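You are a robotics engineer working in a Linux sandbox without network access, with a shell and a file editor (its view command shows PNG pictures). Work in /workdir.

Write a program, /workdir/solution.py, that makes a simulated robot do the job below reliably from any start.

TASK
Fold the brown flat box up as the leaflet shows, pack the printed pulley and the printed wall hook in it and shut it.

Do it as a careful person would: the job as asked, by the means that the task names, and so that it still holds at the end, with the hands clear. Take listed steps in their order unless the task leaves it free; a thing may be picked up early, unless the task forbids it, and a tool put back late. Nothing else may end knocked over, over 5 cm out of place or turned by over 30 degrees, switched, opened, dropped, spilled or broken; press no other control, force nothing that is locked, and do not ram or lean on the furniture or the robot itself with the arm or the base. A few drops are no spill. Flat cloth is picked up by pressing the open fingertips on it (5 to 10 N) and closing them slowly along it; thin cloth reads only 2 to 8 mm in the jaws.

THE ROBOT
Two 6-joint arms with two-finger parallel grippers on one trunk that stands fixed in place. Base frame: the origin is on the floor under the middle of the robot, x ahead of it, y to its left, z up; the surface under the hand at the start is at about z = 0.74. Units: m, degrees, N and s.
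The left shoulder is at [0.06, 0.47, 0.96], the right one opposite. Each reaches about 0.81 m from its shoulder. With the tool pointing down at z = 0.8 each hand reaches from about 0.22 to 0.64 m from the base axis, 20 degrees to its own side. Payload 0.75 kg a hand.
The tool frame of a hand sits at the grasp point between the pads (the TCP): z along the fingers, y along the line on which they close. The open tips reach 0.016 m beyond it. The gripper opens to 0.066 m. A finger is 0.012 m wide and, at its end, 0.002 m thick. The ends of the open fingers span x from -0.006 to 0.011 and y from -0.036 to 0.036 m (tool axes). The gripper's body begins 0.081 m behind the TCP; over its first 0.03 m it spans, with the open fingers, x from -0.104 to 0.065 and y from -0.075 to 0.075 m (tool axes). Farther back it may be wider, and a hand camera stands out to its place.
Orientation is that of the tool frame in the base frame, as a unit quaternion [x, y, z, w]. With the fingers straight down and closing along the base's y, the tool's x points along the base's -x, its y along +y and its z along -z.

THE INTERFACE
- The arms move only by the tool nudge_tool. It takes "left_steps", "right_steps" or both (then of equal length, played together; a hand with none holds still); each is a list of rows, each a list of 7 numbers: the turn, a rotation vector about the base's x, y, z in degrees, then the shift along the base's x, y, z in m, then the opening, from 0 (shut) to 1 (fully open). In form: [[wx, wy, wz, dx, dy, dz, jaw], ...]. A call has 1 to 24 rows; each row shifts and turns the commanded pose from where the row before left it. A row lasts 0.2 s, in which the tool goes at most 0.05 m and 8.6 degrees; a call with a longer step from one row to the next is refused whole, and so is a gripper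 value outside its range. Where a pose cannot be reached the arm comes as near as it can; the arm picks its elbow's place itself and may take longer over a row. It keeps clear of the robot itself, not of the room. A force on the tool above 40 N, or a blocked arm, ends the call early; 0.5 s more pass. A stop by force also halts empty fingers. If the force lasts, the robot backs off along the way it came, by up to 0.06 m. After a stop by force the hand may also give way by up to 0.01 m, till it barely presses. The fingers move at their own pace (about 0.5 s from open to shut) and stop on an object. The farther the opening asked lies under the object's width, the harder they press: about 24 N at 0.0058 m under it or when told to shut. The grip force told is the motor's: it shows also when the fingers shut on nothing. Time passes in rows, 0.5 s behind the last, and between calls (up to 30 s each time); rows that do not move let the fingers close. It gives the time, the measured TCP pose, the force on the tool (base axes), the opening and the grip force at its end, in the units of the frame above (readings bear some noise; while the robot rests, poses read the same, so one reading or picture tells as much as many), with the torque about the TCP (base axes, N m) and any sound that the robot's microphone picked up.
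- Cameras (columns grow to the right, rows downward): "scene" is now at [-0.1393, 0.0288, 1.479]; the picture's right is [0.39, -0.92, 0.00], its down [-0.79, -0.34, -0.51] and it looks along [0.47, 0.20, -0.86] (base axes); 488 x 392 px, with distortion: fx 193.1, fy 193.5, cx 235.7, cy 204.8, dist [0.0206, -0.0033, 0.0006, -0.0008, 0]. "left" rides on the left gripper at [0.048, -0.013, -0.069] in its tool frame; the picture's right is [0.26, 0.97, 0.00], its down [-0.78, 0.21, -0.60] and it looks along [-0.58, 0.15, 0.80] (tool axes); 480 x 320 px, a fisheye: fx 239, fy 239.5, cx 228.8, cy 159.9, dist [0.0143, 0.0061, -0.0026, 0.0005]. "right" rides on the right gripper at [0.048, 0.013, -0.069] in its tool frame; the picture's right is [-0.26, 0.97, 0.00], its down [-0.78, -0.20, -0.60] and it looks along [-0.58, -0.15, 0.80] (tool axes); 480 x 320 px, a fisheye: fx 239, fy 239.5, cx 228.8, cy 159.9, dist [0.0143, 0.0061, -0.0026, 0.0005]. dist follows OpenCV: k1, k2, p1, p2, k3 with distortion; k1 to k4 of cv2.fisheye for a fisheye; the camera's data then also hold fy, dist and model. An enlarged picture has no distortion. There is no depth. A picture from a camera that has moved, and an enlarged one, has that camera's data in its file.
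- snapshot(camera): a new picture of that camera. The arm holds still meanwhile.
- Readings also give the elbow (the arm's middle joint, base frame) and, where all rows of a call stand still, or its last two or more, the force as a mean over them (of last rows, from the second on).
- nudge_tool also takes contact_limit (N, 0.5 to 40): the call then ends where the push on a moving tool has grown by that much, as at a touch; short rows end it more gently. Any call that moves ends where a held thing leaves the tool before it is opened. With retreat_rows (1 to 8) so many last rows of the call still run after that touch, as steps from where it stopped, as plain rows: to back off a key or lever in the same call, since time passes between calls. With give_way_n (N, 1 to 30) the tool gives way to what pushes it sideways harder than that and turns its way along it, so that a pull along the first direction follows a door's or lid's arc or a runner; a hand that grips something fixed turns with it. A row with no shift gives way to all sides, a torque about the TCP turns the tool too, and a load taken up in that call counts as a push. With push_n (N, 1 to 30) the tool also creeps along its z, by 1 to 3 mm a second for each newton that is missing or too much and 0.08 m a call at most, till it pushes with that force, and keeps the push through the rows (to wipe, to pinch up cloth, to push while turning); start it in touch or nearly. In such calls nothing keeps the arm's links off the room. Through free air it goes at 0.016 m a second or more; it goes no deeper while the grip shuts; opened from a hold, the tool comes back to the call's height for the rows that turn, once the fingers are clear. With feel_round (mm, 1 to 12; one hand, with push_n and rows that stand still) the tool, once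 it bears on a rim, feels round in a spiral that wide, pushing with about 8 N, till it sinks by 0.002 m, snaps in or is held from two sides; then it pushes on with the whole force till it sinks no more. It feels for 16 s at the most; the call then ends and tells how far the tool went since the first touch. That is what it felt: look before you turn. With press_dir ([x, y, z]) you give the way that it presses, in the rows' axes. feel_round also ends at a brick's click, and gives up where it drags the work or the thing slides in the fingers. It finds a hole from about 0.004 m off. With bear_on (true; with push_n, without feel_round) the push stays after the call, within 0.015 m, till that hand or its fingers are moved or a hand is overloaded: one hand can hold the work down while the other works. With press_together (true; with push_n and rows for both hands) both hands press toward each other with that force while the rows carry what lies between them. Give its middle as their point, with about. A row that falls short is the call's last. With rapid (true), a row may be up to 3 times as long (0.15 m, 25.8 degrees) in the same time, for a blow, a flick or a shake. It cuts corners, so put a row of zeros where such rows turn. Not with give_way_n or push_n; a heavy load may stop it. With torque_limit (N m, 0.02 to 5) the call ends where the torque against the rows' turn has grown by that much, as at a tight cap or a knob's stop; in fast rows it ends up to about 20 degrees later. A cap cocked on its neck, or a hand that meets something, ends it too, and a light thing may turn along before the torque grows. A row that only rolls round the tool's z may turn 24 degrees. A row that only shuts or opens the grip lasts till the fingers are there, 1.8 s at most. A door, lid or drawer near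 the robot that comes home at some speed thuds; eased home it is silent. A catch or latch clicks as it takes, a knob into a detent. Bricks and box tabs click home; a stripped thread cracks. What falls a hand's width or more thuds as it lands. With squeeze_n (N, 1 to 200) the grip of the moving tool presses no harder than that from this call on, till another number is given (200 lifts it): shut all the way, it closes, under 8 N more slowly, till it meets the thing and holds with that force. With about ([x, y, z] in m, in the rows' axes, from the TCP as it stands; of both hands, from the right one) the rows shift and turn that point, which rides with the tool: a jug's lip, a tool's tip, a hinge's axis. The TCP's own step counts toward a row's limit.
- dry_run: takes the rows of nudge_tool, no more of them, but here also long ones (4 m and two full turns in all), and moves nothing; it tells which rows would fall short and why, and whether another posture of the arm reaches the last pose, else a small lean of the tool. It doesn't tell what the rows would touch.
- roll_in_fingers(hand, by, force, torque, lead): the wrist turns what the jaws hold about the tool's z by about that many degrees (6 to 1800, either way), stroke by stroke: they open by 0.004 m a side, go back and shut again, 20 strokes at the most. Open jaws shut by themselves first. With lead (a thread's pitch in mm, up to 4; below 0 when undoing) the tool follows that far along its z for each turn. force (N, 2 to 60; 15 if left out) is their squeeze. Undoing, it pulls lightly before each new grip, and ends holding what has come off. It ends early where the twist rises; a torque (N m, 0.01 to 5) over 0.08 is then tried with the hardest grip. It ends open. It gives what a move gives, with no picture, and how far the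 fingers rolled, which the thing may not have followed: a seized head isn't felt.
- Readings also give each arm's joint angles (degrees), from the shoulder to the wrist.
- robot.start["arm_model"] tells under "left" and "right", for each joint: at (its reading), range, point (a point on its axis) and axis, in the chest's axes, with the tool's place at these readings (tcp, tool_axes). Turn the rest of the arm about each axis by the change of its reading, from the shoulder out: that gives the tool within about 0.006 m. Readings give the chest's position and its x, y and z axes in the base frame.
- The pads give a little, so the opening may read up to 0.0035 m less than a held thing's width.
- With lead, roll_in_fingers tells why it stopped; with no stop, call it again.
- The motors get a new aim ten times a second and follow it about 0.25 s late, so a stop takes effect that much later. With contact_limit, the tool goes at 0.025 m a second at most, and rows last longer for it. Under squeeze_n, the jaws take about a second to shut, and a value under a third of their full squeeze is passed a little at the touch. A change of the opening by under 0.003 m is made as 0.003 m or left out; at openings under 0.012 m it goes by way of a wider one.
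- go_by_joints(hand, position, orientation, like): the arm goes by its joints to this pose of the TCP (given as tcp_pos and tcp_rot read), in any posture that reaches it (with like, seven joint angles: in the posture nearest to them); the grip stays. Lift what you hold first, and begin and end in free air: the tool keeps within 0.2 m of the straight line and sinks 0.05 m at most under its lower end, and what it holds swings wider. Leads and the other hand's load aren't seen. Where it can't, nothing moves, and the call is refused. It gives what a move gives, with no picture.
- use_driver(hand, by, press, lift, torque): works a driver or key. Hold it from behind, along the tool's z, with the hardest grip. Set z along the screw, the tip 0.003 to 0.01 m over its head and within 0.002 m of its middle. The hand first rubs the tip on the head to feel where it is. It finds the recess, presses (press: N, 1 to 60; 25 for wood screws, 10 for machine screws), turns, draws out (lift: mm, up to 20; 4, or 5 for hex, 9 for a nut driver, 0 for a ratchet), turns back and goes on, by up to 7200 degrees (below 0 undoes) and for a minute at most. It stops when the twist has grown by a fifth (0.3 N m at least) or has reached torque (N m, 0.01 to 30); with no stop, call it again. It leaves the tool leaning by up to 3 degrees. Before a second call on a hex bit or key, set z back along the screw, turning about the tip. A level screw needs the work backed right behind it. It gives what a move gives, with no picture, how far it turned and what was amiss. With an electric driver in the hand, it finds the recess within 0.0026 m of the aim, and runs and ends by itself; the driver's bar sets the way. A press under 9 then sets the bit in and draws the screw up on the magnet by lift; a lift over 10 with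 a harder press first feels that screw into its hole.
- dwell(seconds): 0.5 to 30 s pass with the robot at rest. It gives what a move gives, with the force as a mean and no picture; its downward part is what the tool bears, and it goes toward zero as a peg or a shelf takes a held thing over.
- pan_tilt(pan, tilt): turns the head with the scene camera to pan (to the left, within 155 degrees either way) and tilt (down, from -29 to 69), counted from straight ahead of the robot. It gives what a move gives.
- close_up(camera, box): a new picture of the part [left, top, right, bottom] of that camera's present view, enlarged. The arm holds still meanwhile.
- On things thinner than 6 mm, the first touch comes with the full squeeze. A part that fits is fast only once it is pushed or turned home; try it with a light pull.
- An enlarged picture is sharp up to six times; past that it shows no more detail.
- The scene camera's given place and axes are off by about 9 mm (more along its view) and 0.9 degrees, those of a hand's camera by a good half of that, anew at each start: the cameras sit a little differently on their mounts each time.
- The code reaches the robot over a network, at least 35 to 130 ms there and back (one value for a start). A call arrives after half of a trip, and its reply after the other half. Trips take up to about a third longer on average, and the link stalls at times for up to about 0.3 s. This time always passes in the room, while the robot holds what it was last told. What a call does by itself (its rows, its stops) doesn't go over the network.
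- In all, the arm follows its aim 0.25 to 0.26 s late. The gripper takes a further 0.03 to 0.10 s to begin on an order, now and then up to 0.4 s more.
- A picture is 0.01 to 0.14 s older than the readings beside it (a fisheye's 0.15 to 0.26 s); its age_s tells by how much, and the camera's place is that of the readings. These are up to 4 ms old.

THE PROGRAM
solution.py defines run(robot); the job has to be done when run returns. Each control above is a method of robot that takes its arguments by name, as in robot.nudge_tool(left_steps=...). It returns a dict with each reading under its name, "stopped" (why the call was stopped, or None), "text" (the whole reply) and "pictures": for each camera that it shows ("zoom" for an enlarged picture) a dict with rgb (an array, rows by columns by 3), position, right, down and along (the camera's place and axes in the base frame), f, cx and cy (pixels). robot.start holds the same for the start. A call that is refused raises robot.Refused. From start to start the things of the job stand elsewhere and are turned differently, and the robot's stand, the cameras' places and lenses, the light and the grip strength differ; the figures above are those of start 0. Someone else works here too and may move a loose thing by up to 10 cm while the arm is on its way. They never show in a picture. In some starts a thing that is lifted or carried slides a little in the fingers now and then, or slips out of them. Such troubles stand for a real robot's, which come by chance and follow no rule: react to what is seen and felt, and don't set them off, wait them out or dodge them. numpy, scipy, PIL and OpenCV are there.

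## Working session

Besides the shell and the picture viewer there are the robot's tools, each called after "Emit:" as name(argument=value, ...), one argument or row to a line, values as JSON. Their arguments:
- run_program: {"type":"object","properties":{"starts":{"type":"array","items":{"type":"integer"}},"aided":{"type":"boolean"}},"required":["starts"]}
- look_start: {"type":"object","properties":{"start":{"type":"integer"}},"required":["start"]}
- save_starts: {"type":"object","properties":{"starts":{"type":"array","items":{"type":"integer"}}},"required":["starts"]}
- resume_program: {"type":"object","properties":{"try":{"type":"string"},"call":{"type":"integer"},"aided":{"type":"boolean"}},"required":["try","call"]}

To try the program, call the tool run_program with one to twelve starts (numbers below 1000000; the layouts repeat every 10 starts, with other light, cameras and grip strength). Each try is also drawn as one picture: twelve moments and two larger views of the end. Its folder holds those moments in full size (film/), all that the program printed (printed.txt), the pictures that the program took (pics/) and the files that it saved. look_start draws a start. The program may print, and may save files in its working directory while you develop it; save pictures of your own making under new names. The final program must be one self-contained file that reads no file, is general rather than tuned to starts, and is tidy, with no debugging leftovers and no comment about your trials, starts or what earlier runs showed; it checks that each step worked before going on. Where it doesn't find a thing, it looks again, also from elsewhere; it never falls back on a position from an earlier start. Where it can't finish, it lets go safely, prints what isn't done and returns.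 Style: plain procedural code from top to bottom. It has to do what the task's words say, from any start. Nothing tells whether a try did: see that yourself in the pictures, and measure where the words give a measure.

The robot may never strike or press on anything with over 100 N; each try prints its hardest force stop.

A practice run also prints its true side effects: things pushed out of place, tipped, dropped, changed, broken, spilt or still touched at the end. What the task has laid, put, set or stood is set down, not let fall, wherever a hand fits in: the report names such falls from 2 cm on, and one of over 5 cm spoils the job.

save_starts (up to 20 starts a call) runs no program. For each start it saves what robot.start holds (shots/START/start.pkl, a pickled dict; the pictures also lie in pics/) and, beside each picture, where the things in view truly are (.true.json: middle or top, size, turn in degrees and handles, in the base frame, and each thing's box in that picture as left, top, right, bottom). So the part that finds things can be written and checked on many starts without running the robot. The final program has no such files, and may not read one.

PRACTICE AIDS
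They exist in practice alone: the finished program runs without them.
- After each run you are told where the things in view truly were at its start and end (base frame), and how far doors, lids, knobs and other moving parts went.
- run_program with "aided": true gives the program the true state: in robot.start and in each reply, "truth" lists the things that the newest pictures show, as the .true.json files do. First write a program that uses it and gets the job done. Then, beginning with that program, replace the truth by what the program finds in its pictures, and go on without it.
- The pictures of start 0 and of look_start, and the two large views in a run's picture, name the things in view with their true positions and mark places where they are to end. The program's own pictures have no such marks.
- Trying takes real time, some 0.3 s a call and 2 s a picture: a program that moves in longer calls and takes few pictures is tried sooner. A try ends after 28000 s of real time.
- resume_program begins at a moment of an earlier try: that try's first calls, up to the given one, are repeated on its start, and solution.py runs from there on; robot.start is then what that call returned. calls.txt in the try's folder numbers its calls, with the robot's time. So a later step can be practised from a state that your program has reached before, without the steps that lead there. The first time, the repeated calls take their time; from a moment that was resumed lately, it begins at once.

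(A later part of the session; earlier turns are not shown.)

```bash
cd /workdir && cat src/f_lid.py src/g_pack.py src/h_run.py; cat dev/mk.sh dev/dbg.py dev/s.sh
```

```text
# ---------------------------------------------------------------- the back wall, the wings and the flap

# Tool axes in the flat blank: fingers along the lid toward the bottom, one on each face of the card.
ALONG_LID = np.array([[-1.0, 0, 0], [0, 0, 1], [0, 1, 0]])


def at_panel(name, folds, point, R, opening=None, tipped=0.0, **options):
    """A waypoint that rides with a panel; the box may be tipped over its front edge."""
    A, a = panel_frames(folds)[name]
    T, edge = rx(-tipped), np.array([0, 0.078, 0])
    return way(from_box(T @ (A @ point + a - edge) + edge), rz(S['box'][2]) @ T @ A @ R, opening, **options)


def on_front_wall(tipped=0.0, height=0.02, **options):
    return at_panel('bottom', {}, [0, 0.0735, height], tool(0, 0), tipped=tipped, **options)


def take_front_wall():
    if not pinching('left'):
        above = on_front_wall(height=0.065)
        fly('left', above['p'], above['R'], END, 0.04, watch=True)
        line('left', [on_front_wall()], END)
        pinch('left', 'front wall')
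        line('left', [way(push=-5 * UP)], END)


def leave_front_wall():
    if pinching('left'):
        line('left', [way(opening=0.04), way(aimed_at('left') + 0.05 * UP)], END)
        stand_back('left')


def carry_box(pose):
    """Slide the box by its front wall."""
    take_front_wall()
    start, ways = S['box'], []
    for t in np.linspace(0.25, 1, 4):
        S['box'] = start + t * (np.array(pose) - start)
        ways.append(on_front_wall(speed=0.01))
    line('left', ways + [way(push=-5 * UP)], END, rest=2)


def raise_back():
    """Tip the box so that a finger gets under the lid, and swing the back wall up by it."""
    def under(back, tipped=0.0, depth=0.07, clear=0.0, **options):
        R = rx(0.28 * back) @ ALONG_LID
        tip = np.array([0, depth - 0.308, -clear])
        return at_panel('lid', {'back': back}, tip + R[:, 1] * OPENING / 2, R, OPENING, tipped, **options)

    take_front_wall()
    line('left', [on_front_wall(t, speed=0.005) for t in (5, 10, 15)], END)
    first = under(0, 15, -0.02, 0.025)
    fly('right', first['p'], first['R'], END, OPENING)
    line('right', [under(0, 15, clear=0.025), under(0, 15)], END)
    together({'left': [on_front_wall(t, speed=0.003) for t in (10, 5, 0)] + [way(push=-6 * UP)],
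              'right': [under(b, t, speed=0.004) for b, t in ((12, 10), (24, 5), (36, 0))]}, END)
    line('right', [under(b, speed=0.006) for b in range(44, 101, 8)], END)
    wait(6)
    line('right', [under(b) for b in range(92, 51, -8)] + [under(48, clear=0.01), under(48, 0, -0.02, 0.01)], END)
    S['folds'].update(back=42)
    stand_back('right')
    check_fold('back', 30, 'right')


def fold_wing(s):
    """Turn a wing in by its faces, then squeeze it against the lid so far that it springs back to a right angle."""
    name = ('far' if s > 0 else 'near') + ' wing'

    def grip(angle, radius=0.02, opening=None, slant=19 + 6 * s, out=0.0, **options):
        R = rz(s * slant) @ ALONG_LID
        point = [s * (0.077 + radius), -0.222, THICK / 2] - out * R[:, 2]
        return at_panel(name, {**S['folds'], name: angle}, point, R, opening, **options)

    def astride(angle):
        half = np.radians(90 - angle / 2)
        return grip(angle / 2 - 90, 0.006 - 0.039 * np.cos(half), 0.078 * np.sin(half) + THICK / np.cos(half), 25, speed=0.005)

    take_front_wall()
    start, beside = S['folds'].get(name, 0), grip(0, 0.06, OPENING)
    if start < 75:
        first = grip(start, out=0.05)
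        fly('right', first['p'], first['R'], END, 0.036)
        line('right', [grip(start)], END)
        pinch('right', name)
        line('right', [grip(a) for a in np.linspace(start, 70, 7)] + [grip(70, opening=0.016), grip(70, slant=60)], END)
        pinch('right', name)
        line('right', [grip(a, slant=60) for a in (80, 90, 100, 110, 120, 128, 134, 139)], END, rest=1)
        wait(10)
        line('right', [grip(a, slant=60) for a in (125, 110, 95)] + [grip(80, 0.02, 0.03, 60), grip(80, 0.06), grip(40, 0.07), beside], END)
        S['folds'][name] = 78
    else:
        fly('right', beside['p'], beside['R'], END, OPENING)
    line('right', [grip(-50, 0, OPENING, 25)] + [astride(a) for a in (80, 95, 110, 125, 140, 152, 163)], END)
    wait(11)
    line('right', [astride(a) for a in (140, 110, 90)] + [beside], END)
    S['folds'][name] = 92
    stand_back('right')
    check_fold(name, 84, 'right')


def fold_flap():
    R = rz(-10) @ ALONG_LID

    def grip(angle, out=0.0, opening=None):
        return at_panel('flap', {**S['folds'], 'flap': angle}, [0, -0.288, THICK / 2] - out * R[:, 2], R, opening)

    start = S['folds'].get('flap', 0)
    first = grip(start, 0.04)
    take_front_wall()
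    fly('right', first['p'], first['R'], END, OPENING)
    line('right', [grip(start)], END)
    pinch('right', 'flap')
    line('right', [grip(a) for a in np.linspace(start + 10, 98, 9)], END)
    wait(8)
    line('right', [grip(a) for a in (85, 72, 60)] + [grip(56, opening=0.04), grip(56, 0.04)], END)
    S['folds'].update(flap=56)
    stand_back('right')
    check_fold('flap', 38, 'right')


def lower_lid():
    """With the left hand on the front wall, the right one pushes the lid over near its hinge till the wings are inside."""
    def behind(back, lid, along, tilt, force=0.0, clear=0.0):
        R = leaned(box_tool(0, 0), (0, -1, 0), tilt)
        A, a = panel_frames({'back': back, 'lid': lid})['lid']
        tip = from_box(A @ [0, -0.1247 - along, -clear] + a)
        return way(tip - 0.032 * R[:, 1], R, 0.06, force * box_vector(A[:, 2]), 0.008)

    R = box_tool(-90, 55, 180)
    fly('left', from_box([0, 0.12, 0.07]), R, heel(R), OPENING, watch=True)
    line('left', [way(from_box([0, 0.075, 0.064])), way(from_box([0, 0.075, 0.051])), way(push=-7 * UP)], heel(R), rest=1)
    back = min(S['folds']['back'], 42)
    first = behind(back, min(S['folds']['lid'], 0), 0.125, 60, clear=0.012)
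    fly('right', first['p'] + box_vector([0, -0.045, 0]), first['R'], END, first['opening'])
    line('right', [first] + [behind(*w) for w in ((back + 3, 0, 0.125, 60), (55, 0, 0.11, 58, 0.3), (68, 0, 0.09, 55, 0.6), (80, 0, 0.07, 52, 1),
                                        (90, 0, 0.052, 50, 1.3), (90, 15, 0.05, 48, 2.5), (90, 30, 0.05, 46, 2.5))], END)
    line('right', [behind(90, 42, 0.05, 44, 2.5), behind(90, 52, 0.05, 42, 3), behind(90, 62, 0.05, 40, 3)], END, rest=1)
    line('left', [way(from_box([0, 0.075, 0.053])), way(from_box([0, 0.13, 0.06]))], heel(R))


def tuck_flap():
    """One finger of the left hand bears the lid down while the other bends the flap in behind the front wall."""
    def straddle(lid, flap, force=0.0, above=0.0, down=1.0):
        frames = panel_frames({'back': 89, 'lid': lid, 'flap': flap})
        top, front = (frames[name][0] @ [0, y, 0] + frames[name][1] for name, y in (('lid', -0.2376), ('flap', -0.2946)))
        lean = np.degrees(np.arctan2(top[2] - front[2], front[1] - top[1]))
        return way(from_box((top + front) / 2 + above * UP), leaned(box_tool(0, 0), (0, 1, 0), lean), np.linalg.norm(top - front),
                   box_vector([0, -force, -down]), 0.005)

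    def on_top(lid, lean, down):
        R = leaned(box_tool(0, 0), (0, 1, 0), lean)
        top = on_panel('lid', [0, -0.2376, 0], {'back': 90, 'lid': lid})
        return way(top + 0.03 * R[:, 1], R, 0.06, -down * UP, 0.005)

    first = straddle(62, 54, 0, 0.03, 0)
    fly('left', first['p'], first['R'], END, first['opening'])
    line('left', [straddle(62, 54, 0, 0, 0), straddle(66, 58, 0.3)], END, rest=1)
    line('left', [straddle(66, 70, 1.5), straddle(67, 85, 3), straddle(69, 103, 4.5)], END, rest=1)
    line('left', [straddle(74, 103, 4), straddle(78, 100, 3.5)], END, rest=1)
    line('left', [on_top(80, 20, 1.5), on_top(90, 0, 3)], END, rest=1)
    line('left', [on_top(90, 0, 5)], END, rest=1)
    stand_back('right')
    wait(10)
    line('left', [on_top(90, 0, 0), on_top(80, 0, 0)], END)
    stand_back('left')


def shut_lid():
    leave_front_wall()
    lower_lid()
    S['folds'].update(back=51, lid=50, flap=45)
    tuck_flap()
    wait(5)
    # Only a flap that is tucked in keeps the lid from springing up again.
    S['folds'].update(back=90, lid=90, flap=90)
    if match_box([box_picture()])[2] < 0.76:
        S['folds'].update(back=51, lid=50, flap=45)
        raise Failed('the lid has sprung up')


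# ---------------------------------------------------------------- packing

def block(xs, ys, zs):
    return [(x, y, z) for x in np.linspace(*xs, 5) for y in np.linspace(*ys, 5) for z in zs]


# Points of the gripper's rail, bracket and camera, from between the fingertips.
HULL = np.array(block((-0.02, 0.032), (-0.075, 0.075), (-0.075, -0.105)) + block((-0.105, -0.03), (-0.022, 0.022), (-0.083, -0.14))
                + block((0.035, 0.065), (-0.028, 0.028), (-0.062, -0.095))) - END
FINGERS = np.array(block((-0.005, 0.005), (-0.035, 0.035), (0,)) + block((-0.025, 0.025), (-0.055, 0.055), (-0.05,)))


def clearance(p, R):
    """How far a gripper beside the open box keeps from the table, the tray and the lid."""
    x, y, z = to_box(p + np.vstack([FINGERS, HULL]) @ R.T).T
    tray = np.max([np.abs(x) - 0.085, np.abs(y) - 0.08, z - 0.052], axis=0)
    lid = np.max([np.abs(x) - 0.085, np.abs(y + 0.155) - 0.08, z - 0.17], axis=0)
    if np.abs(to_box(p)[:2]).max() < 0.08:
        tray, lid = tray[len(FINGERS):], lid[len(FINGERS):]
    return min(z[len(FINGERS):].min(), tray.min(), lid.min())


def comfort(hand, p, R):
    """How many degrees the arm's joints keep from their limits and from the stretched arm."""
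    q = joints_for(hand, p, R, END)
    return min(joint_margin(q), q[2] - 24)


def part_grip(name, part, hand, tilt, roll):
    """The tool's axes, and the fingertips' place for an opening, that grip a part with the fingers tilted outward."""
    _, (u, v), width = PARTS[name]
    middle = part['place'] + rz(part['yaw']) @ [u, part['mirror'] * v, PART_HEIGHT / 2]
    R = tool(heading(middle - SHOULDER[hand]), tilt)
    if name == 'wall hook':
        across = unit(np.cross(R[:, 2], rz(part['yaw'])[:, 0]))
        R = np.column_stack([np.cross(across, R[:, 2]), across, R[:, 2]])
    R = R @ rz(roll)

    def place(opening):
        height = TABLE + 0.003 + abs(R[2, 1]) * opening / 2 + 0.006 * abs(R[2, 0])
        return middle + R[:, 2] * (height - middle[2]) / R[2, 2]

    return R, place


def place_in_box(name, part, hand, R, p):
    """The best of the ways to set a part that is held like this down in its half of the bottom: comfort, place, axes."""
    options = []
    for side in (1, -1):
        if name == 'pulley':
            spin, spot = S['box'][2] + 90 * side - heading(R[:, 1]), (-0.03, -0.003)
        else:
            spin, spot = S['box'][2] + 90 * side - part['yaw'], (0.025 if side * part['mirror'] < 0 else 0.037, -0.004 - 0.014 * side)
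        grip = part['place'] + rz(part['yaw']) @ [PARTS[name][1][0], part['mirror'] * PARTS[name][1][1], 0]
        p1, R1 = from_box([*spot, THICK]) + rz(spin) @ (p - grip), rz(spin) @ R
        wrist = abs(joints_for(hand, p1, R1, END)[5] - joints_for(hand, p, R, END)[5])
        options.append((min(comfort(hand, p1 + z * UP, R1) for z in (0, 0.07)) - wrist / 100, p1, R1))
    return max(options, key=lambda option: option[0])


def plan_grip(name, part):
    """The hand, tilt and roll that reach a part best, and the slide that brings it nearer if it is too far off to be lifted."""
    options = []
    for hand, tilt, roll, most in itertools.product(HANDS, range(0, 51, 5), (0, 180, 90, 270), (0, 0.04, 0.08, 0.2)):
        if roll % 180 and (name != 'pulley' or tilt > 5):
            continue
        R, place = part_grip(name, part, hand, tilt, roll)
        p, slide = place(PARTS[name][2]), [0.55, 0.2 * SIDE[hand], TABLE] - part['place']
        slide *= min(most / max(np.linalg.norm(slide), 0.001), 1)
        if not most and (tilt > 10 or place_in_box(name, part, hand, R, p)[0] < 8):
            continue
        path = [p + t * slide - back * R[:, 2] for t in (0, 0.5, 1) for back in (0, 0.08)]
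        ease, room = min(comfort(hand, point, R) for point in path), min(clearance(point, R) for point in path)
        if ease > 0 and room > 0.003:
            merit = 40 * (not most) + 60 * np.linalg.norm(slide) + min(ease, 12) + 1000 * min(room, 0.015) - 0.4 * tilt
            options.append((merit - abs(joints_for(hand, p, R, END)[5]) / 100 - roll % 180 / 30, hand, tilt, roll, slide))
    if not options:
        raise Failed('the %s lies where no hand gets at it' % name)
    return max(options, key=lambda option: option[0])[1:]


def holding(hand, name):
    width = PARTS[name][2]
    return S['reading'][hand + '_grasp_force'] > 3 and 0.4 * width < gap(hand) < width + 0.015


def grip_part(name, part, hand, tilt, roll):
    """Look again from close by, then close the fingers on the part. Tells how it was gripped, or None."""
    width = PARTS[name][2]
    opening = min(width + 0.026, OPENING)
    R, place = part_grip(name, part, hand, tilt, roll)
    above = place(opening) - 0.06 * R[:, 2]
    rise(hand)
    swing({hand: joints_for(hand, above - 0.08 * R[:, 2], R, END)}, OPENING, rest=0)
    line(hand, [way(above, speed=0.02)], END, rest=3)
    again = fit_part(name, take(hand), part['place'], 0.03)
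    if again['fit'] < 0.45 or np.linalg.norm(again['place'] - part['place']) > 0.015:
        return None
    if again['fit'] > 0.65:
        if np.cos(np.radians(again['yaw'] - part['yaw'])) < 0.95:
            return None
        part = again
    R, place = part_grip(name, part, hand, tilt, roll)
    line(hand, [way(place(opening) - 0.04 * R[:, 2], R, opening), way(place(opening), speed=0.006)], END, rest=1)
    line(hand, [way(place(width + 0.008), opening=width + 0.008, speed=0.005), way(opening=0)], END, rest=2)
    return (part, R, place(width + 0.008)) if holding(hand, name) else None


def release(hand, name):
    line(hand, [way(opening=min(max(gap(hand), PARTS[name][2]) + 0.013, OPENING), speed=0.004)], END, rest=1)
    line(hand, [way(aimed_at(hand) - 0.08 * S['goal'][hand][1][:, 2])], END)


def in_box(name, part):
    """Whether the part lies on the bottom, clear of where the wings and the flap come down."""
    outline = np.column_stack([PARTS[name][0] * [1, part['mirror']], 0 * PARTS[name][0][:, 0]])
    x, y, _ = to_box(part['place'] + outline @ rz(part['yaw']).T).T
    return np.abs(x).max() < 0.074 and -0.076 < y.min() and y.max() < 0.06


def pack(name):
    leave_front_wall()
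    set_down = False
    for _ in range(8):
        part = find_part(name)
        locate()
        if set_down and in_box(name, part):
            return
        set_down = False
        hand, tilt, roll, slide = plan_grip(name, part)
        gripped = grip_part(name, part, hand, tilt, roll)
        if gripped:
            part, R, p = gripped
            if slide.any():
                line(hand, [way(p + slide)], END, rest=1)
            else:
                _, p1, R1 = place_in_box(name, part, hand, R, p)
                line(hand, [way(p + 0.075 * UP)], END)
                if holding(hand, name):
                    swing({hand: joints_for(hand, p1 + 0.072 * UP, R1, END)})
                if holding(hand, name):
                    line(hand, [way(p1 + 0.02 * UP), way(p1, push=-1.5 * UP, speed=0.005)], END, rest=2)
                    set_down = holding(hand, name)
        release(hand, name)
        stand_back(hand)
    raise Failed('the %s could not be put in the box' % name)


# ---------------------------------------------------------------- the job

# What to do, and the box's pose (x, y, turn) at which both arms reach well for it.
STEPS = (('fold the near side up', (0.447, -0.042, -13), fold_side, -1),
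         ('fold the far side up', (0.418, -0.05, -18), fold_side, 1),
         ('fold the back ears in', (0.418, -0.05, -18), fold_ears, 'right'),
         ('fold the front ears in', (0.42, 0.085, 0), fold_ears, 'left'),
         ('fold the front wall up', (0.42, 0.085, 0), curl_front),
         ('lock the front wall', (0.42, 0.085, 0), lock_front),
         ('fold the back wall up', (0.40, 0.02, 5), raise_back),
         ('fold the far wing in', (0.39, 0.04, -20), fold_wing, 1),
         ('fold the near wing in', (0.40, -0.025, 13), fold_wing, -1),
         ('fold the flap in', (0.40, -0.025, 13), fold_flap),
         ('pack the pulley', (0.38, 0.0, -20), pack, 'pulley'),
         ('pack the wall hook', (0.38, 0.0, -20), pack, 'wall hook'),
         ('shut the lid', (0.42, 0.03, 5), shut_lid))


def place_box(pose):
    """Bring the box to a pose, unless it has only crept a little since it was put there."""
    for _ in range(4):
        locate()
        if not away(pose, *((0.02, 6) if S['placed'] == pose else (0.01, 4))):
            S['placed'] = pose
            return
        S['placed'] = None
        if S['folds'].get('inner', 0) < 90:
            shift_box(pose)
        else:
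            carry_box(pose)
    raise Failed('the box could not be moved into reach')


def back_off():
    """Open the fingers a little, draw them out along themselves and stand back."""
    for hand in HANDS[::-1]:
        p, R = true_pose(hand)
        if p[2] < TABLE + 0.2:
            with contextlib.suppress(Failed):
                line(hand, [way(opening=min(gap(hand) + 0.02, OPENING))], rest=2)
                line(hand, [way(p - 0.04 * R[:, 2])], END)
        with contextlib.suppress(Failed):
            stand_back(hand)


def perform(what, pose, action, *arguments):
    for _ in range(4):
        try:
            place_box(pose)
            action(*arguments)
            return True
        except Failed as trouble:
            print('Trying to %s: %s.' % (what, trouble))
            back_off()
    return False


def run(robot):
    left = list(STEPS)
    try:
        begin(robot)
        calibrate()
        while left and perform(*left[0]):
            left.pop(0)
    except (Failed, robot.Refused) as trouble:
        print('Stopping: %s.' % trouble)
        back_off()
    print('Not done: %s.' % ', '.join(step[0] for step in left) if left else 'The box is folded, packed and shut.')
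#!/bin/bash
cd /workdir; cat src/*.py dev/dbg.py - > solution.py

# ======== development aids
import builtins, pickle, glob, time
np.set_printoptions(precision=4,suppress=True,linewidth=200)
D={'n':0,'truth':{}}
def print(*a,**k):
    with open('log.txt','a') as f: builtins.print(*a,file=f,**k)
_note=note
def note(r):
    D['n']+=1
    for t in r.get('truth',[]): D['truth'][t['name'].replace('brown flat box ','')]=t
    if 'clock' in r:
        extra=[l for l in r['text'].split('\n') if not l.startswith(('stops so far','clock','left_','right_','chest','head pan','left joints allow','right joints allow'))]
        if extra: print('   !',D['n'],[e[:230] for e in extra])
    return _note(r)
SHORT={'right side':'sN','left side':'sF','right front ear':'fN','left front ear':'fF','right back ear':'bN','left back ear':'bF','front wall':'F','wall top':'T','inner wall':'I','back wall':'B','lid':'L','right lid wing':'wN','left lid wing':'wF','lid flap':'P'}
def fm(v,k=1,d=0): return '['+' '.join(f'{x*k:.{d}f}' for x in v)+']'
def truebox():
    b=D['truth']['brown flat box']; return np.array([*b['centre'][:2],(b['yaw'])%360-180])
def tstate(ang=None):
    T=D['truth']; b=T.get('brown flat box')
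    if not b: return ''
    return ' '.join(['box',fm(to_box(b['centre']),1000),f"{truebox()[2]-S['box'][2]:.0f}/{b['tilt']}"]+[f"{s}={T[n]['now']:.0f}" for n,s in SHORT.items() if n in T and (s in ang.split() if ang else abs(T[n]['now'])>1.5)])
def show(h,tag='',ang=None,point=TIP):
    save(D['n'],True); p,R,_=S['goal'][h]; t=tip_at(h,point)
    print(D['n'],tag,h[0],'tip',fm(to_box(t),1000),'err',fm(to_box(t)-to_box(p+R@point),1000),'F',fm(np.array(S['reading'][h+'_force'])@rz(S['box'][2])),tstate(ang))
def save(tag,quiet=False):
    a={k:v for k,v in S.items() if k not in('robot','dbg')}
    a['reading']={k:v for k,v in a['reading'].items() if k not in('pictures','truth')}
    if 'scene' in a: a['scene']={k:(v if k!='rgb' else v.shape) for k,v in a['scene'].items() if k!='brown'}
    pickle.dump((a,D),open(f'state_{tag}.pkl','wb'))
    if not quiet: print('SAVED',tag,'call',D['n'])
def load(robot,run,tag):
    st=open('/workdir/dev/start.txt').read().strip() if False else '*'
    a,b=pickle.load(open(glob.glob(f'/workdir/runs/{run}*/state_{tag}.pkl')[0],'rb')); S.update(a); S.setdefault('doubt',{}); S.setdefault('placed',None); D.update(b); S['robot']=robot
    if isinstance(S['scene']['rgb'],tuple): S['scene']['rgb']=np.zeros(S['scene']['rgb'],'uint8')
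bp=lambda *p: from_box(p)
def look(X=0,Y=0,half=0.14): return close_look(bp(X,Y,0.03),half)
def bR(az,tilt,lean=0,roll=0):
    return rz(S['box'][2]) @ ry(lean) @ tool(az,tilt,roll)
def goto(hand,p,R,point=TIP,opening=None):
    swing({hand:joints_for(hand,p,R,point)},opening)

import sys as _sys
def where(skip=('line','attempt','wait','play','swing','where','_w','report','run','<module>','<lambda>')):
    f=_sys._getframe(1); out=[]
    while f:
        if f.f_code.co_name in globals() and f.f_code.co_name not in skip: out.append((f.f_code.co_name,f.f_lineno-f.f_code.co_firstlineno))
        f=f.f_back
    return out
_line,_wait,_locate,_standback=line,wait,locate,stand_back
def _changes():
    T=D['truth']; b=T.get('brown flat box'); last=D.setdefault('last',{})
    if not b: return ''
    o=[]
    for n,s in SHORT.items():
        if n in T and s in D.get('ang','').split(): last[s]=T[n]['now']; o.append(f"{s}={last[s]:.1f}")
        elif n in T and abs(T[n]['now']-last.get(s,0))>1.5: last[s]=T[n]['now']; o.append(f"{s}={last[s]:.0f}")
    return ' '.join(['box',fm(to_box(b['centre']),1000),f"{(truebox()[2]-S['box'][2]+180)%360-180:.0f}/{b['tilt']:.0f}"]+o)
def line(hand,ways,point=TIP,rest=0,**o):
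    t=_line(hand,ways,point,rest,**o); w=where() or [('run',0)]
    if not S.get('offline'):
        save(D['n'],True)
        if w[0][0] not in D.get('quiet',('fly','stand_back','let_go')):
            p,R,_=S['goal'][hand]; a=tip_at(hand,point); r=S['reading']
            print(D['n'],'%s:%d'%w[0],hand[0],fm(to_box(a),1000),'e',fm(to_box(a)-to_box(p+R@point),1000),'F',fm(np.array(r[hand+'_force'])@rz(S['box'][2])),f"g{gap(hand)*1000:.1f}/{r[hand+'_grasp_force']:.0f}",_changes())
            if D.get('film') and w[0][0] in D['film']: look(*D.get('at',(0,0,0.16)))
    return t
def locate(*a,**k):
    r=_locate(*a,**k) if not S.get('offline') else 999
    if not S.get('offline'): save(D['n'],True); print(D['n'],'located',fm(S['box'],1,3),r,tstate(),'t=%.0f'%S['reading']['clock'])
    return r

_check_fold,_watch,_match,_perform,_find_part,_plan=check_fold,watch_box,match_box,perform,find_part,plan_grip
def match_box(pics,free=(),*a,**k):
    r=_match(pics,free,*a,**k); T=D['truth']
    if 'brown flat box' in T:
        tb=truebox(); d=(r[0]-tb); d[2]=(d[2]+180)%360-180
        print(D['n'],'  match',len(pics),fm(d*[1000,1000,1],1,1),{n:int(v) for n,v in r[1].items()},'%.2f'%r[2])
    else: print(D['n'],'  match',len(pics),fm(r[0],1,3),{n:int(v) for n,v in r[1].items()},'%.2f'%r[2])
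    return r
def perform(what,*a):
    D['todo']=what; save(D['n'],True); print('==',D['n'],what,'t=%.0f'%S['reading']['clock'],tstate())
    return _perform(what,*a)
def find_part(name):
    p=_find_part(name); t=D['truth'].get('printed '+name)
    print(D['n'],'found',name,fm(p['place'][:2],1,3),p['yaw'],p['mirror'],'%.2f'%p['fit'],t and (t['centre'],t['yaw'],t['tilt'])); return p
def plan_grip(name,part):
    r=_plan(name,part)
    if not S.get('offline'): print(D['n'],'plan',*r[:3],fm(r[3],1000))
    return r
def go_on(robot,run,tag,first=None,last=None,steps=None):
    load(robot,run,tag); names=[s[0] for s in STEPS]
    i=names.index(D['todo']) if first is None else first
    for st in STEPS[i:last]:
        if not perform(*st): print('GAVE UP'); break
    print('== end',D['n'],'t=%.0f'%S['reading']['clock'],tstate()); save(D['n'],True)
_run=run
def run(robot):
    _run(robot); print('== end',D['n'],'t=%.0f'%S['reading']['clock'],tstate())
_together=together
def together(ways,point):
    _together(ways,point)
    if not S.get('offline'):
        w=where(skip=('together','where'))[0]; r=S['reading']
        print(D['n'],'%s:%d'%w,*[f"{h[0]} {fm(to_box(tip_at(h,point)),1000)} e {fm(to_box(tip_at(h,point))-to_box(S['goal'][h][0]+S['goal'][h][1]@point),1000)} F {fm(np.array(r[h+'_force'])@rz(S['box'][2]))}" for h in HANDS],_changes())
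def upto(robot,last):
    begin(robot); calibrate()
    for st in STEPS[:last]:
        if not perform(*st): print('GAVE UP'); break
    print('== end',D['n'],'t=%.0f'%S['reading']['clock'],tstate()); save(D['n'],True)
#!/bin/bash
# summary of the last N runs
cd /workdir; for d in $(ls -d runs/* | tail -${1:-1}); do echo "#### $d"; python3 - $d <<'PY'
import sys,re
out=[]
for l in open(sys.argv[1]+'/log.txt'):
    l=l.rstrip()
    if l.startswith('=='):
        m=re.match(r'== (\d+) (.*) t=(\d+)',l)
        out.append('['+m.group(1)+' '+' '.join(m.group(2).replace('fold the ','').replace(' the','').split()[:2])+']' if m else '\n'+l)
    elif re.search('Try|Stop|Not done|While|stopped|GAVE|FAILED|packed',l) and 'left the tool' not in l: out.append('\n   '+l[:150]+'\n')
    elif 'heard' in l: out.append(re.search('heard: ([^\']*)',l).group(1)[:30])
    elif re.search(r'match [23]',l): out.append(re.search(r'\{.*\}',l).group(0).split(': ')[-1][:-1])
    elif ' plan ' in l: out.append('plan:'+'/'.join(l.split()[2:5]))
    elif ' found ' in l: out.append('f'+l.split('] ')[1].split()[2])
print(' '.join(out))
PY
done
```

```bash
cd /workdir && rm -rf src_095 && cp -r src src_095 && cat src/*.py > solution.py && python3 -c "import ast;ast.parse(open('solution.py').read())" && python3 -m pyflakes solution.py 2>/dev/null; wc solution.py; df -h /workdir | tail -1; du -sh runs
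```

```text
 1574  9331 70863 solution.py
/dev/vda        252G  6.9G   75G   9% /
5.5G	runs
```

Emit:
run_program(
  starts=[100,101,102,103,104,105,106,107,108,109],
)

```text
start 100: the program ran to its end; ended at 957 s after 498 calls; force stops 0; side effects: none; picture: runs/096_start100/film.png
truly, at the start (base frame, m): brown flat box middle [0.435, 0.032, 0.741], turned 151.0 degrees; printed pulley middle [0.636, 0.155, 0.749], turned 121.0 degrees; brown flat box inside top [0.434, 0.03, 0.743], turned 151.0 degrees; printed wall hook middle [0.626, -0.047, 0.749], turned -62.0 degrees; planet gear middle [0.385, 0.695, 0.752], turned 101.0 degrees; planet gear middle [0.41, 0.772, 0.752], turned 112.0 degrees; folded teal t-shirt middle [0.392, -0.515, 0.771], turned -89.0 degrees; sun gear middle [0.385, 0.535, 0.769], turned -83.0 degrees; folded teal t-shirt middle [0.395, -0.511, 0.75], turned -91.0 degrees; ring gear middle [0.56, 0.715, 0.748], turned -90.0 degrees; pin cap middle [0.375, 0.455, 0.746], turned 90.0 degrees; gear set base middle [0.535, 0.54, 0.763], turned -90.0 degrees; pin cap middle [0.375, 0.4, 0.746], turned 90.0 degrees
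truly, at the end (base frame, m): brown flat box middle [0.416, 0.061, 0.741], turned -176.0 degrees; printed pulley middle [0.384, 0.052, 0.752], turned 153.0 degrees; printed wall hook middle [0.439, 0.056, 0.752], turned 93.0 degrees; brown flat box wall top middle [0.412, 0.134, 0.79], turned to 90.5 degrees (shut 90.0, open 0.0); brown flat box front wall middle [0.412, 0.137, 0.766], turned to 89.5 degrees (shut 90.0, open 0.0); brown flat box inner wall middle [0.412, 0.131, 0.766], turned to 89.7 degrees (shut 90.0, open 0.0); brown flat box lid flap middle [0.412, 0.126, 0.767], turned to 84.6 degrees (shut 90.0, open 0.0); brown flat box lid middle [0.417, 0.054, 0.788], turned to 93.8 degrees (shut 90.0, open 0.0); brown flat box right lid wing middle [0.341, 0.051, 0.769], turned to 92.5 degrees (shut 90.0, open 0.0); brown flat box right side middle [0.335, 0.055, 0.766], turned to 89.4 degrees (shut 90.0, open 0.0); folded teal t-shirt middle [0.392, -0.515, 0.771], turned -89.0 degrees; brown flat box left side middle [0.498, 0.066, 0.766], turned to 89.4 degrees (shut 90.0, open 0.0); folded teal t-shirt middle [0.395, -0.511, 0.75], turned -91.0 degrees; gear crank middle [0.445, 0.372, 0.754], turned -90.0 degrees; brown flat box back wall middle [0.421, -0.017, 0.766], turned to 87.5 degrees (shut 90.0, open 0.0); three-armed bridge middle [0.588, 0.365, 0.746], turned -90.0 degrees
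truly, parts that move: brown flat box lid flap turns from 90 (shut) to 0 (open) degrees: 0 at the start, -26.5 to 106 on the way, 84.6 at the end; brown flat box left lid wing turns from 90 (shut) to 0 (open) degrees: 0 at the start, 0 to 155.2 on the way, 91.8 at the end; brown flat box right front ear turns from 90 (shut) to 0 (open) degrees: -0 at the start, -1.8 to 126.6 on the way, 89.6 at the end; brown flat box right side turns from 90 (shut) to 0 (open) degrees: -0 at the start, -0 to 135.3 on the way, 89.4 at the end; brown flat box front wall turns from 90 (shut) to 0 (open) degrees: -0 at the start, -0.2 to 95.3 on the way, 89.5 at the end; brown flat box wall top turns from 90 (shut) to 0 (open) degrees: -0 at the start, -0.2 to 97.8 on the way, 90.5 at the end; brown flat box inner wall turns from 90 (shut) to 0 (open) degrees: 0 at the start, 0 to 107.3 on the way, 89.7 at the end; brown flat box right back ear turns from 90 (shut) to 0 (open) degrees: 0 at the start, -1.8 to 148.6 on the way, 89.5 at the end
The box is folded, packed and shut.

start 101: the program ran to its end; ended at 979 s after 479 calls; force stops 0; side effects: none; picture: runs/096_start101/film.png
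truly, at the start (base frame, m): brown flat box middle [0.481, 0.074, 0.741], turned 165.0 degrees; printed pulley middle [0.655, 0.1, 0.749], turned 90.0 degrees; brown flat box inside top [0.481, 0.072, 0.743], turned 165.0 degrees; printed wall hook middle [0.61, -0.205, 0.749], turned -101.0 degrees; brown flat box lid flap middle [0.405, -0.203, 0.741], turned to 0.0 degrees (shut 90.0, open 0.0); brown flat box lid middle [0.429, -0.115, 0.741], turned to 0.0 degrees (shut 90.0, open 0.0); brown flat box right lid wing middle [0.336, -0.093, 0.741], turned to 0.0 degrees (shut 90.0, open 0.0); brown flat box left lid wing middle [0.52, -0.143, 0.741], turned to 0.0 degrees (shut 90.0, open 0.0); brown flat box back wall middle [0.454, -0.023, 0.741], turned to -0.0 degrees (shut 90.0, open 0.0); brown flat box right back ear middle [0.353, 0.006, 0.741], turned to 0.0 degrees (shut 90.0, open 0.0); brown flat box left back ear middle [0.556, -0.051, 0.741], turned to 0.0 degrees (shut 90.0, open 0.0); brown flat box right side middle [0.379, 0.102, 0.741], turned to -0.0 degrees (shut 90.0, open 0.0); brown flat box right front ear middle [0.407, 0.201, 0.741], turned to -0.0 degrees (shut 90.0, open 0.0); brown flat box front wall middle [0.508, 0.171, 0.741], turned to -0.0 degrees (shut 90.0, open 0.0); pin cap middle [0.375, 0.345, 0.746], turned 90.0 degrees; brown flat box wall top middle [0.516, 0.198, 0.741], turned to -0.0 degrees (shut 90.0, open 0.0)
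truly, at the end (base frame, m): brown flat box middle [0.406, 0.062, 0.741], turned -175.0 degrees; printed pulley middle [0.376, 0.055, 0.752], turned 138.0 degrees; brown flat box inside top [0.406, 0.06, 0.743], turned -175.0 degrees; brown flat box wall top middle [0.4, 0.135, 0.79], turned to 87.7 degrees (shut 90.0, open 0.0); brown flat box front wall middle [0.4, 0.139, 0.766], turned to 89.4 degrees (shut 90.0, open 0.0); brown flat box lid flap middle [0.401, 0.127, 0.768], turned to 86.1 degrees (shut 90.0, open 0.0); brown flat box inner wall middle [0.401, 0.132, 0.766], turned to 91.5 degrees (shut 90.0, open 0.0); brown flat box lid middle [0.407, 0.055, 0.788], turned to 93.5 degrees (shut 90.0, open 0.0); brown flat box right lid wing middle [0.33, 0.052, 0.77], turned to 89.6 degrees (shut 90.0, open 0.0); brown flat box right side middle [0.325, 0.056, 0.766], turned to 89.4 degrees (shut 90.0, open 0.0); brown flat box left lid wing middle [0.483, 0.064, 0.77], turned to 91.0 degrees (shut 90.0, open 0.0); folded teal t-shirt middle [0.392, -0.515, 0.771], turned -89.0 degrees; brown flat box left side middle [0.488, 0.069, 0.766], turned to 89.4 degrees (shut 90.0, open 0.0); folded teal t-shirt middle [0.395, -0.511, 0.75], turned -91.0 degrees; gear crank middle [0.445, 0.372, 0.754], turned -90.0 degrees; brown flat box back wall middle [0.412, -0.015, 0.766], turned to 87.4 degrees (shut 90.0, open 0.0)
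truly, parts that move: brown flat box lid flap turns from 90 (shut) to 0 (open) degrees: 0 at the start, -28 to 97.9 on the way, 86.1 at the end; brown flat box lid turns from 90 (shut) to 0 (open) degrees: 0 at the start, -9.5 to 93.5 on the way, 93.5 at the end; brown flat box right lid wing turns from 90 (shut) to 0 (open) degrees: 0 at the start, 0 to 156 on the way, 89.6 at the end; brown flat box left lid wing turns from 90 (shut) to 0 (open) degrees: 0 at the start, 0 to 154.2 on the way, 91 at the end; brown flat box back wall turns from 90 (shut) to 0 (open) degrees: -0 at the start, -1.2 to 90.6 on the way, 87.4 at the end; brown flat box right back ear turns from 90 (shut) to 0 (open) degrees: 0 at the start, -1.1 to 149.7 on the way, 89.5 at the end; brown flat box left back ear turns from 90 (shut) to 0 (open) degrees: 0 at the start, -0.5 to 150.8 on the way, 89.5 at the end; brown flat box right side turns from 90 (shut) to 0 (open) degrees: -0 at the start, -0 to 134.8 on the way, 89.4 at the end
The box is folded, packed and shut.

start 102: the program ran to its end; ended at 905 s after 458 calls; force stops 0; side effects: none; picture: runs/096_start102/film.png
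truly, at the start (base frame, m): brown flat box middle [0.472, -0.099, 0.741], turned -171.0 degrees; printed pulley middle [0.596, 0.175, 0.749], turned 124.0 degrees; brown flat box inside top [0.472, -0.101, 0.743], turned -171.0 degrees; printed wall hook middle [0.665, -0.156, 0.749], turned -58.0 degrees; brown flat box right back ear middle [0.384, -0.215, 0.741], turned to 0.0 degrees (shut 90.0, open 0.0); brown flat box right lid wing middle [0.409, -0.311, 0.741], turned to 0.0 degrees (shut 90.0, open 0.0); brown flat box right side middle [0.368, -0.116, 0.741], turned to -0.0 degrees (shut 90.0, open 0.0); brown flat box back wall middle [0.488, -0.199, 0.741], turned to -0.0 degrees (shut 90.0, open 0.0); brown flat box right front ear middle [0.352, -0.014, 0.741], turned to -0.0 degrees (shut 90.0, open 0.0); brown flat box inner wall middle [0.448, 0.054, 0.741], turned to 0.0 degrees (shut 90.0, open 0.0); brown flat box lid middle [0.503, -0.293, 0.741], turned to 0.0 degrees (shut 90.0, open 0.0); brown flat box wall top middle [0.452, 0.028, 0.741], turned to 0.0 degrees (shut 90.0, open 0.0); brown flat box front wall middle [0.457, 0.0, 0.741], turned to -0.0 degrees (shut 90.0, open 0.0); brown flat box lid flap middle [0.517, -0.383, 0.741], turned to 0.0 degrees (shut 90.0, open 0.0); folded teal t-shirt middle [0.392, -0.515, 0.771], turned -89.0 degrees; brown flat box left lid wing middle [0.597, -0.281, 0.741], turned to 0.0 degrees (shut 90.0, open 0.0)
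truly, at the end (base frame, m): brown flat box middle [0.412, 0.053, 0.741], turned -176.0 degrees; printed pulley middle [0.381, 0.045, 0.752], turned 157.0 degrees; printed wall hook middle [0.433, 0.049, 0.752], turned 93.0 degrees; brown flat box wall top middle [0.407, 0.126, 0.789], turned to 91.2 degrees (shut 90.0, open 0.0); brown flat box front wall middle [0.407, 0.13, 0.766], turned to 89.4 degrees (shut 90.0, open 0.0); brown flat box inner wall middle [0.407, 0.123, 0.766], turned to 88.3 degrees (shut 90.0, open 0.0); brown flat box lid flap middle [0.407, 0.118, 0.767], turned to 85.4 degrees (shut 90.0, open 0.0); brown flat box lid middle [0.412, 0.046, 0.788], turned to 93.8 degrees (shut 90.0, open 0.0); brown flat box right lid wing middle [0.336, 0.043, 0.77], turned to 93.7 degrees (shut 90.0, open 0.0); brown flat box right side middle [0.33, 0.047, 0.766], turned to 89.4 degrees (shut 90.0, open 0.0); pin cap middle [0.375, 0.345, 0.746], turned 90.0 degrees; brown flat box left lid wing middle [0.488, 0.053, 0.769], turned to 91.5 degrees (shut 90.0, open 0.0); folded teal t-shirt middle [0.392, -0.515, 0.771], turned -89.0 degrees; brown flat box left side middle [0.493, 0.058, 0.766], turned to 89.4 degrees (shut 90.0, open 0.0); folded teal t-shirt middle [0.395, -0.511, 0.75], turned -91.0 degrees; gear crank middle [0.445, 0.372, 0.754], turned -90.0 degrees
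truly, parts that move: brown flat box right back ear turns from 90 (shut) to 0 (open) degrees: 0 at the start, -1.5 to 149.8 on the way, 89.4 at the end; brown flat box right lid wing turns from 90 (shut) to 0 (open) degrees: 0 at the start, 0 to 158.6 on the way, 93.7 at the end; brown flat box right side turns from 90 (shut) to 0 (open) degrees: -0 at the start, -0 to 134.1 on the way, 89.4 at the end; brown flat box back wall turns from 90 (shut) to 0 (open) degrees: -0 at the start, -1.2 to 90.6 on the way, 87.5 at the end; brown flat box right front ear turns from 90 (shut) to 0 (open) degrees: -0 at the start, -0.9 to 118.3 on the way, 89.6 at the end; brown flat box inner wall turns from 90 (shut) to 0 (open) degrees: 0 at the start, 0 to 107.1 on the way, 88.3 at the end; brown flat box lid turns from 90 (shut) to 0 (open) degrees: 0 at the start, -8 to 93.8 on the way, 93.8 at the end; brown flat box wall top turns from 90 (shut) to 0 (open) degrees: 0 at the start, -0.2 to 97.3 on the way, 91.2 at the end
The box is folded, packed and shut.

start 103: the program ran to its end; ended at 893 s after 449 calls; force stops 0; side effects: none; picture: runs/096_start103/film.png
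truly, at the start (base frame, m): brown flat box middle [0.462, -0.088, 0.741], turned 173.0 degrees; printed pulley middle [0.556, 0.155, 0.749], turned 78.0 degrees; brown flat box inside top [0.462, -0.089, 0.743], turned 173.0 degrees; printed wall hook middle [0.621, -0.204, 0.749], turned -94.0 degrees; brown flat box lid middle [0.437, -0.282, 0.741], turned to 0.0 degrees (shut 90.0, open 0.0); brown flat box right lid wing middle [0.342, -0.273, 0.741], turned to 0.0 degrees (shut 90.0, open 0.0); brown flat box back wall middle [0.449, -0.188, 0.741], turned to -0.0 degrees (shut 90.0, open 0.0); brown flat box lid flap middle [0.426, -0.373, 0.741], turned to 0.0 degrees (shut 90.0, open 0.0); brown flat box right back ear middle [0.345, -0.174, 0.741], turned to 0.0 degrees (shut 90.0, open 0.0); brown flat box left lid wing middle [0.532, -0.297, 0.741], turned to 0.0 degrees (shut 90.0, open 0.0); brown flat box left back ear middle [0.554, -0.2, 0.741], turned to 0.0 degrees (shut 90.0, open 0.0); brown flat box right front ear middle [0.37, 0.027, 0.741], turned to -0.0 degrees (shut 90.0, open 0.0); brown flat box right side middle [0.357, -0.074, 0.741], turned to -0.0 degrees (shut 90.0, open 0.0); brown flat box inner wall middle [0.482, 0.066, 0.741], turned to 0.0 degrees (shut 90.0, open 0.0); brown flat box wall top middle [0.478, 0.039, 0.741], turned to 0.0 degrees (shut 90.0, open 0.0); folded teal t-shirt middle [0.392, -0.515, 0.771], turned -89.0 degrees
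truly, at the end (base frame, m): brown flat box middle [0.41, 0.054, 0.741], turned -177.0 degrees; printed pulley middle [0.378, 0.046, 0.752], turned 113.0 degrees; brown flat box inside top [0.41, 0.052, 0.743], turned -177.0 degrees; brown flat box wall top middle [0.406, 0.127, 0.79], turned to 89.7 degrees (shut 90.0, open 0.0); brown flat box front wall middle [0.406, 0.13, 0.766], turned to 89.5 degrees (shut 90.0, open 0.0); brown flat box inner wall middle [0.406, 0.124, 0.766], turned to 90.7 degrees (shut 90.0, open 0.0); brown flat box lid flap middle [0.406, 0.119, 0.766], turned to 84.2 degrees (shut 90.0, open 0.0); brown flat box lid middle [0.41, 0.047, 0.787], turned to 94.1 degrees (shut 90.0, open 0.0); brown flat box right lid wing middle [0.335, 0.045, 0.769], turned to 94.1 degrees (shut 90.0, open 0.0); brown flat box right side middle [0.329, 0.049, 0.766], turned to 89.5 degrees (shut 90.0, open 0.0); folded teal t-shirt middle [0.392, -0.515, 0.771], turned -89.0 degrees; brown flat box left side middle [0.492, 0.058, 0.766], turned to 89.5 degrees (shut 90.0, open 0.0); folded teal t-shirt middle [0.395, -0.511, 0.75], turned -91.0 degrees; gear crank middle [0.445, 0.372, 0.754], turned -90.0 degrees; brown flat box back wall middle [0.415, -0.024, 0.766], turned to 87.5 degrees (shut 90.0, open 0.0); three-armed bridge middle [0.588, 0.365, 0.746], turned -90.0 degrees
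truly, parts that move: brown flat box lid turns from 90 (shut) to 0 (open) degrees: 0 at the start, -10.5 to 94.1 on the way, 94.1 at the end; brown flat box right lid wing turns from 90 (shut) to 0 (open) degrees: 0 at the start, 0 to 158.7 on the way, 94.1 at the end; brown flat box back wall turns from 90 (shut) to 0 (open) degrees: -0 at the start, -1.1 to 90.6 on the way, 87.5 at the end; brown flat box lid flap turns from 90 (shut) to 0 (open) degrees: 0 at the start, -24.8 to 101 on the way, 84.2 at the end; brown flat box right back ear turns from 90 (shut) to 0 (open) degrees: 0 at the start, -2.8 to 145.6 on the way, 89.5 at the end; brown flat box left lid wing turns from 90 (shut) to 0 (open) degrees: 0 at the start, 0 to 158.1 on the way, 93.8 at the end; brown flat box left back ear turns from 90 (shut) to 0 (open) degrees: 0 at the start, -2.8 to 150.2 on the way, 89.5 at the end; brown flat box right front ear turns from 90 (shut) to 0 (open) degrees: -0 at the start, -2.8 to 126.5 on the way, 89.6 at the end
The box is folded, packed and shut.

start 104: the program ran to its end; ended at 924 s after 478 calls; force stops 0; side effects: none; picture: runs/096_start104/film.png
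truly, at the start (base frame, m): brown flat box middle [0.482, 0.033, 0.741], turned 169.0 degrees; printed pulley middle [0.671, 0.122, 0.749], turned 100.0 degrees; brown flat box inside top [0.482, 0.031, 0.743], turned 169.0 degrees; printed wall hook middle [0.617, -0.157, 0.749], turned -114.0 degrees; brown flat box right front ear middle [0.398, 0.153, 0.741], turned to -0.0 degrees (shut 90.0, open 0.0); brown flat box right side middle [0.378, 0.053, 0.741], turned to -0.0 degrees (shut 90.0, open 0.0); brown flat box front wall middle [0.501, 0.132, 0.741], turned to -0.0 degrees (shut 90.0, open 0.0); brown flat box wall top middle [0.506, 0.159, 0.741], turned to -0.0 degrees (shut 90.0, open 0.0); brown flat box inner wall middle [0.511, 0.185, 0.741], turned to 0.0 degrees (shut 90.0, open 0.0); pin cap middle [0.375, 0.345, 0.746], turned 90.0 degrees; gear crank middle [0.445, 0.372, 0.754], turned -90.0 degrees; brown flat box right back ear middle [0.359, -0.046, 0.741], turned to 0.0 degrees (shut 90.0, open 0.0); brown flat box left front ear middle [0.605, 0.114, 0.741], turned to -0.0 degrees (shut 90.0, open 0.0); pin cap middle [0.375, 0.4, 0.746], turned 90.0 degrees; brown flat box back wall middle [0.463, -0.066, 0.741], turned to -0.0 degrees (shut 90.0, open 0.0); folded teal t-shirt middle [0.392, -0.515, 0.771], turned -89.0 degrees
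truly, at the end (base frame, m): brown flat box middle [0.417, 0.028, 0.741], turned -177.0 degrees; printed pulley middle [0.383, 0.024, 0.752], turned 135.0 degrees; brown flat box wall top middle [0.412, 0.102, 0.789], turned to 92.0 degrees (shut 90.0, open 0.0); brown flat box front wall middle [0.412, 0.105, 0.766], turned to 89.4 degrees (shut 90.0, open 0.0); brown flat box inner wall middle [0.412, 0.098, 0.766], turned to 87.1 degrees (shut 90.0, open 0.0); brown flat box lid flap middle [0.413, 0.093, 0.763], turned to 84.6 degrees (shut 90.0, open 0.0); brown flat box lid middle [0.417, 0.021, 0.786], turned to 95.1 degrees (shut 90.0, open 0.0); folded teal t-shirt middle [0.392, -0.515, 0.771], turned -89.0 degrees; brown flat box right side middle [0.335, 0.023, 0.766], turned to 89.7 degrees (shut 90.0, open 0.0); brown flat box right lid wing middle [0.341, 0.019, 0.768], turned to 93.6 degrees (shut 90.0, open 0.0); folded teal t-shirt middle [0.395, -0.511, 0.75], turned -91.0 degrees; gear crank middle [0.445, 0.372, 0.754], turned -90.0 degrees; brown flat box left side middle [0.498, 0.033, 0.766], turned to 89.7 degrees (shut 90.0, open 0.0); brown flat box back wall middle [0.421, -0.049, 0.766], turned to 87.6 degrees (shut 90.0, open 0.0); three-armed bridge middle [0.588, 0.365, 0.746], turned -90.0 degrees; sun gear middle [0.385, 0.535, 0.769], turned -83.0 degrees
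truly, parts that move: brown flat box right front ear turns from 90 (shut) to 0 (open) degrees: -0 at the start, -0.1 to 123.1 on the way, 89.6 at the end; brown flat box right side turns from 90 (shut) to 0 (open) degrees: -0 at the start, -0 to 133.2 on the way, 89.7 at the end; brown flat box front wall turns from 90 (shut) to 0 (open) degrees: -0 at the start, -0.2 to 95.8 on the way, 89.4 at the end; brown flat box wall top turns from 90 (shut) to 0 (open) degrees: -0 at the start, -0.2 to 97.8 on the way, 92 at the end; brown flat box inner wall turns from 90 (shut) to 0 (open) degrees: 0 at the start, 0 to 107.2 on the way, 87.1 at the end; brown flat box right back ear turns from 90 (shut) to 0 (open) degrees: 0 at the start, -1.1 to 144.9 on the way, 89.7 at the end; brown flat box left front ear turns from 90 (shut) to 0 (open) degrees: -0 at the start, -0.2 to 128.3 on the way, 89.6 at the end; brown flat box back wall turns from 90 (shut) to 0 (open) degrees: -0 at the start, -1.1 to 90.6 on the way, 87.6 at the end
The box is folded, packed and shut.

start 105: the program ran to its end; ended at 930 s after 455 calls; force stops 0; side effects: none; picture: runs/096_start105/film.png
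truly, at the start (base frame, m): brown flat box middle [0.454, -0.07, 0.741], turned 161.0 degrees; printed pulley middle [0.663, 0.123, 0.749], turned 110.0 degrees; brown flat box inside top [0.453, -0.071, 0.743], turned 161.0 degrees; printed wall hook middle [0.657, -0.12, 0.749], turned -115.0 degrees; planet gear middle [0.41, 0.772, 0.752], turned 112.0 degrees; planet gear middle [0.385, 0.695, 0.752], turned 101.0 degrees; ring gear middle [0.56, 0.715, 0.748], turned -90.0 degrees; brown flat box lid middle [0.391, -0.256, 0.741], turned to 0.0 degrees (shut 90.0, open 0.0); brown flat box right lid wing middle [0.3, -0.228, 0.741], turned to 0.0 degrees (shut 90.0, open 0.0); brown flat box back wall middle [0.422, -0.165, 0.741], turned to -0.0 degrees (shut 90.0, open 0.0); brown flat box right back ear middle [0.322, -0.131, 0.741], turned to 0.0 degrees (shut 90.0, open 0.0); brown flat box lid flap middle [0.362, -0.342, 0.741], turned to 0.0 degrees (shut 90.0, open 0.0); brown flat box left lid wing middle [0.481, -0.289, 0.741], turned to 0.0 degrees (shut 90.0, open 0.0); sun gear middle [0.385, 0.535, 0.769], turned -83.0 degrees; brown flat box left back ear middle [0.522, -0.198, 0.741], turned to 0.0 degrees (shut 90.0, open 0.0); brown flat box right side middle [0.354, -0.036, 0.741], turned to 0.0 degrees (shut 90.0, open 0.0)
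truly, at the end (base frame, m): brown flat box middle [0.415, 0.046, 0.741], turned -179.0 degrees; printed pulley middle [0.386, 0.043, 0.752], turned 138.0 degrees; brown flat box inside top [0.416, 0.044, 0.743], turned -179.0 degrees; brown flat box wall top middle [0.414, 0.119, 0.79], turned to 89.0 degrees (shut 90.0, open 0.0); brown flat box front wall middle [0.414, 0.123, 0.766], turned to 89.4 degrees (shut 90.0, open 0.0); brown flat box inner wall middle [0.414, 0.116, 0.766], turned to 90.2 degrees (shut 90.0, open 0.0); brown flat box lid flap middle [0.414, 0.111, 0.763], turned to 84.6 degrees (shut 90.0, open 0.0); brown flat box lid middle [0.416, 0.039, 0.786], turned to 95.1 degrees (shut 90.0, open 0.0); brown flat box right side middle [0.334, 0.044, 0.766], turned to 89.7 degrees (shut 90.0, open 0.0); brown flat box right lid wing middle [0.339, 0.039, 0.768], turned to 92.5 degrees (shut 90.0, open 0.0); folded teal t-shirt middle [0.392, -0.515, 0.771], turned -89.0 degrees; brown flat box left side middle [0.497, 0.048, 0.766], turned to 89.7 degrees (shut 90.0, open 0.0); folded teal t-shirt middle [0.395, -0.511, 0.75], turned -91.0 degrees; gear crank middle [0.445, 0.372, 0.754], turned -90.0 degrees; brown flat box back wall middle [0.417, -0.032, 0.766], turned to 87.6 degrees (shut 90.0, open 0.0); three-armed bridge middle [0.588, 0.365, 0.746], turned -90.0 degrees
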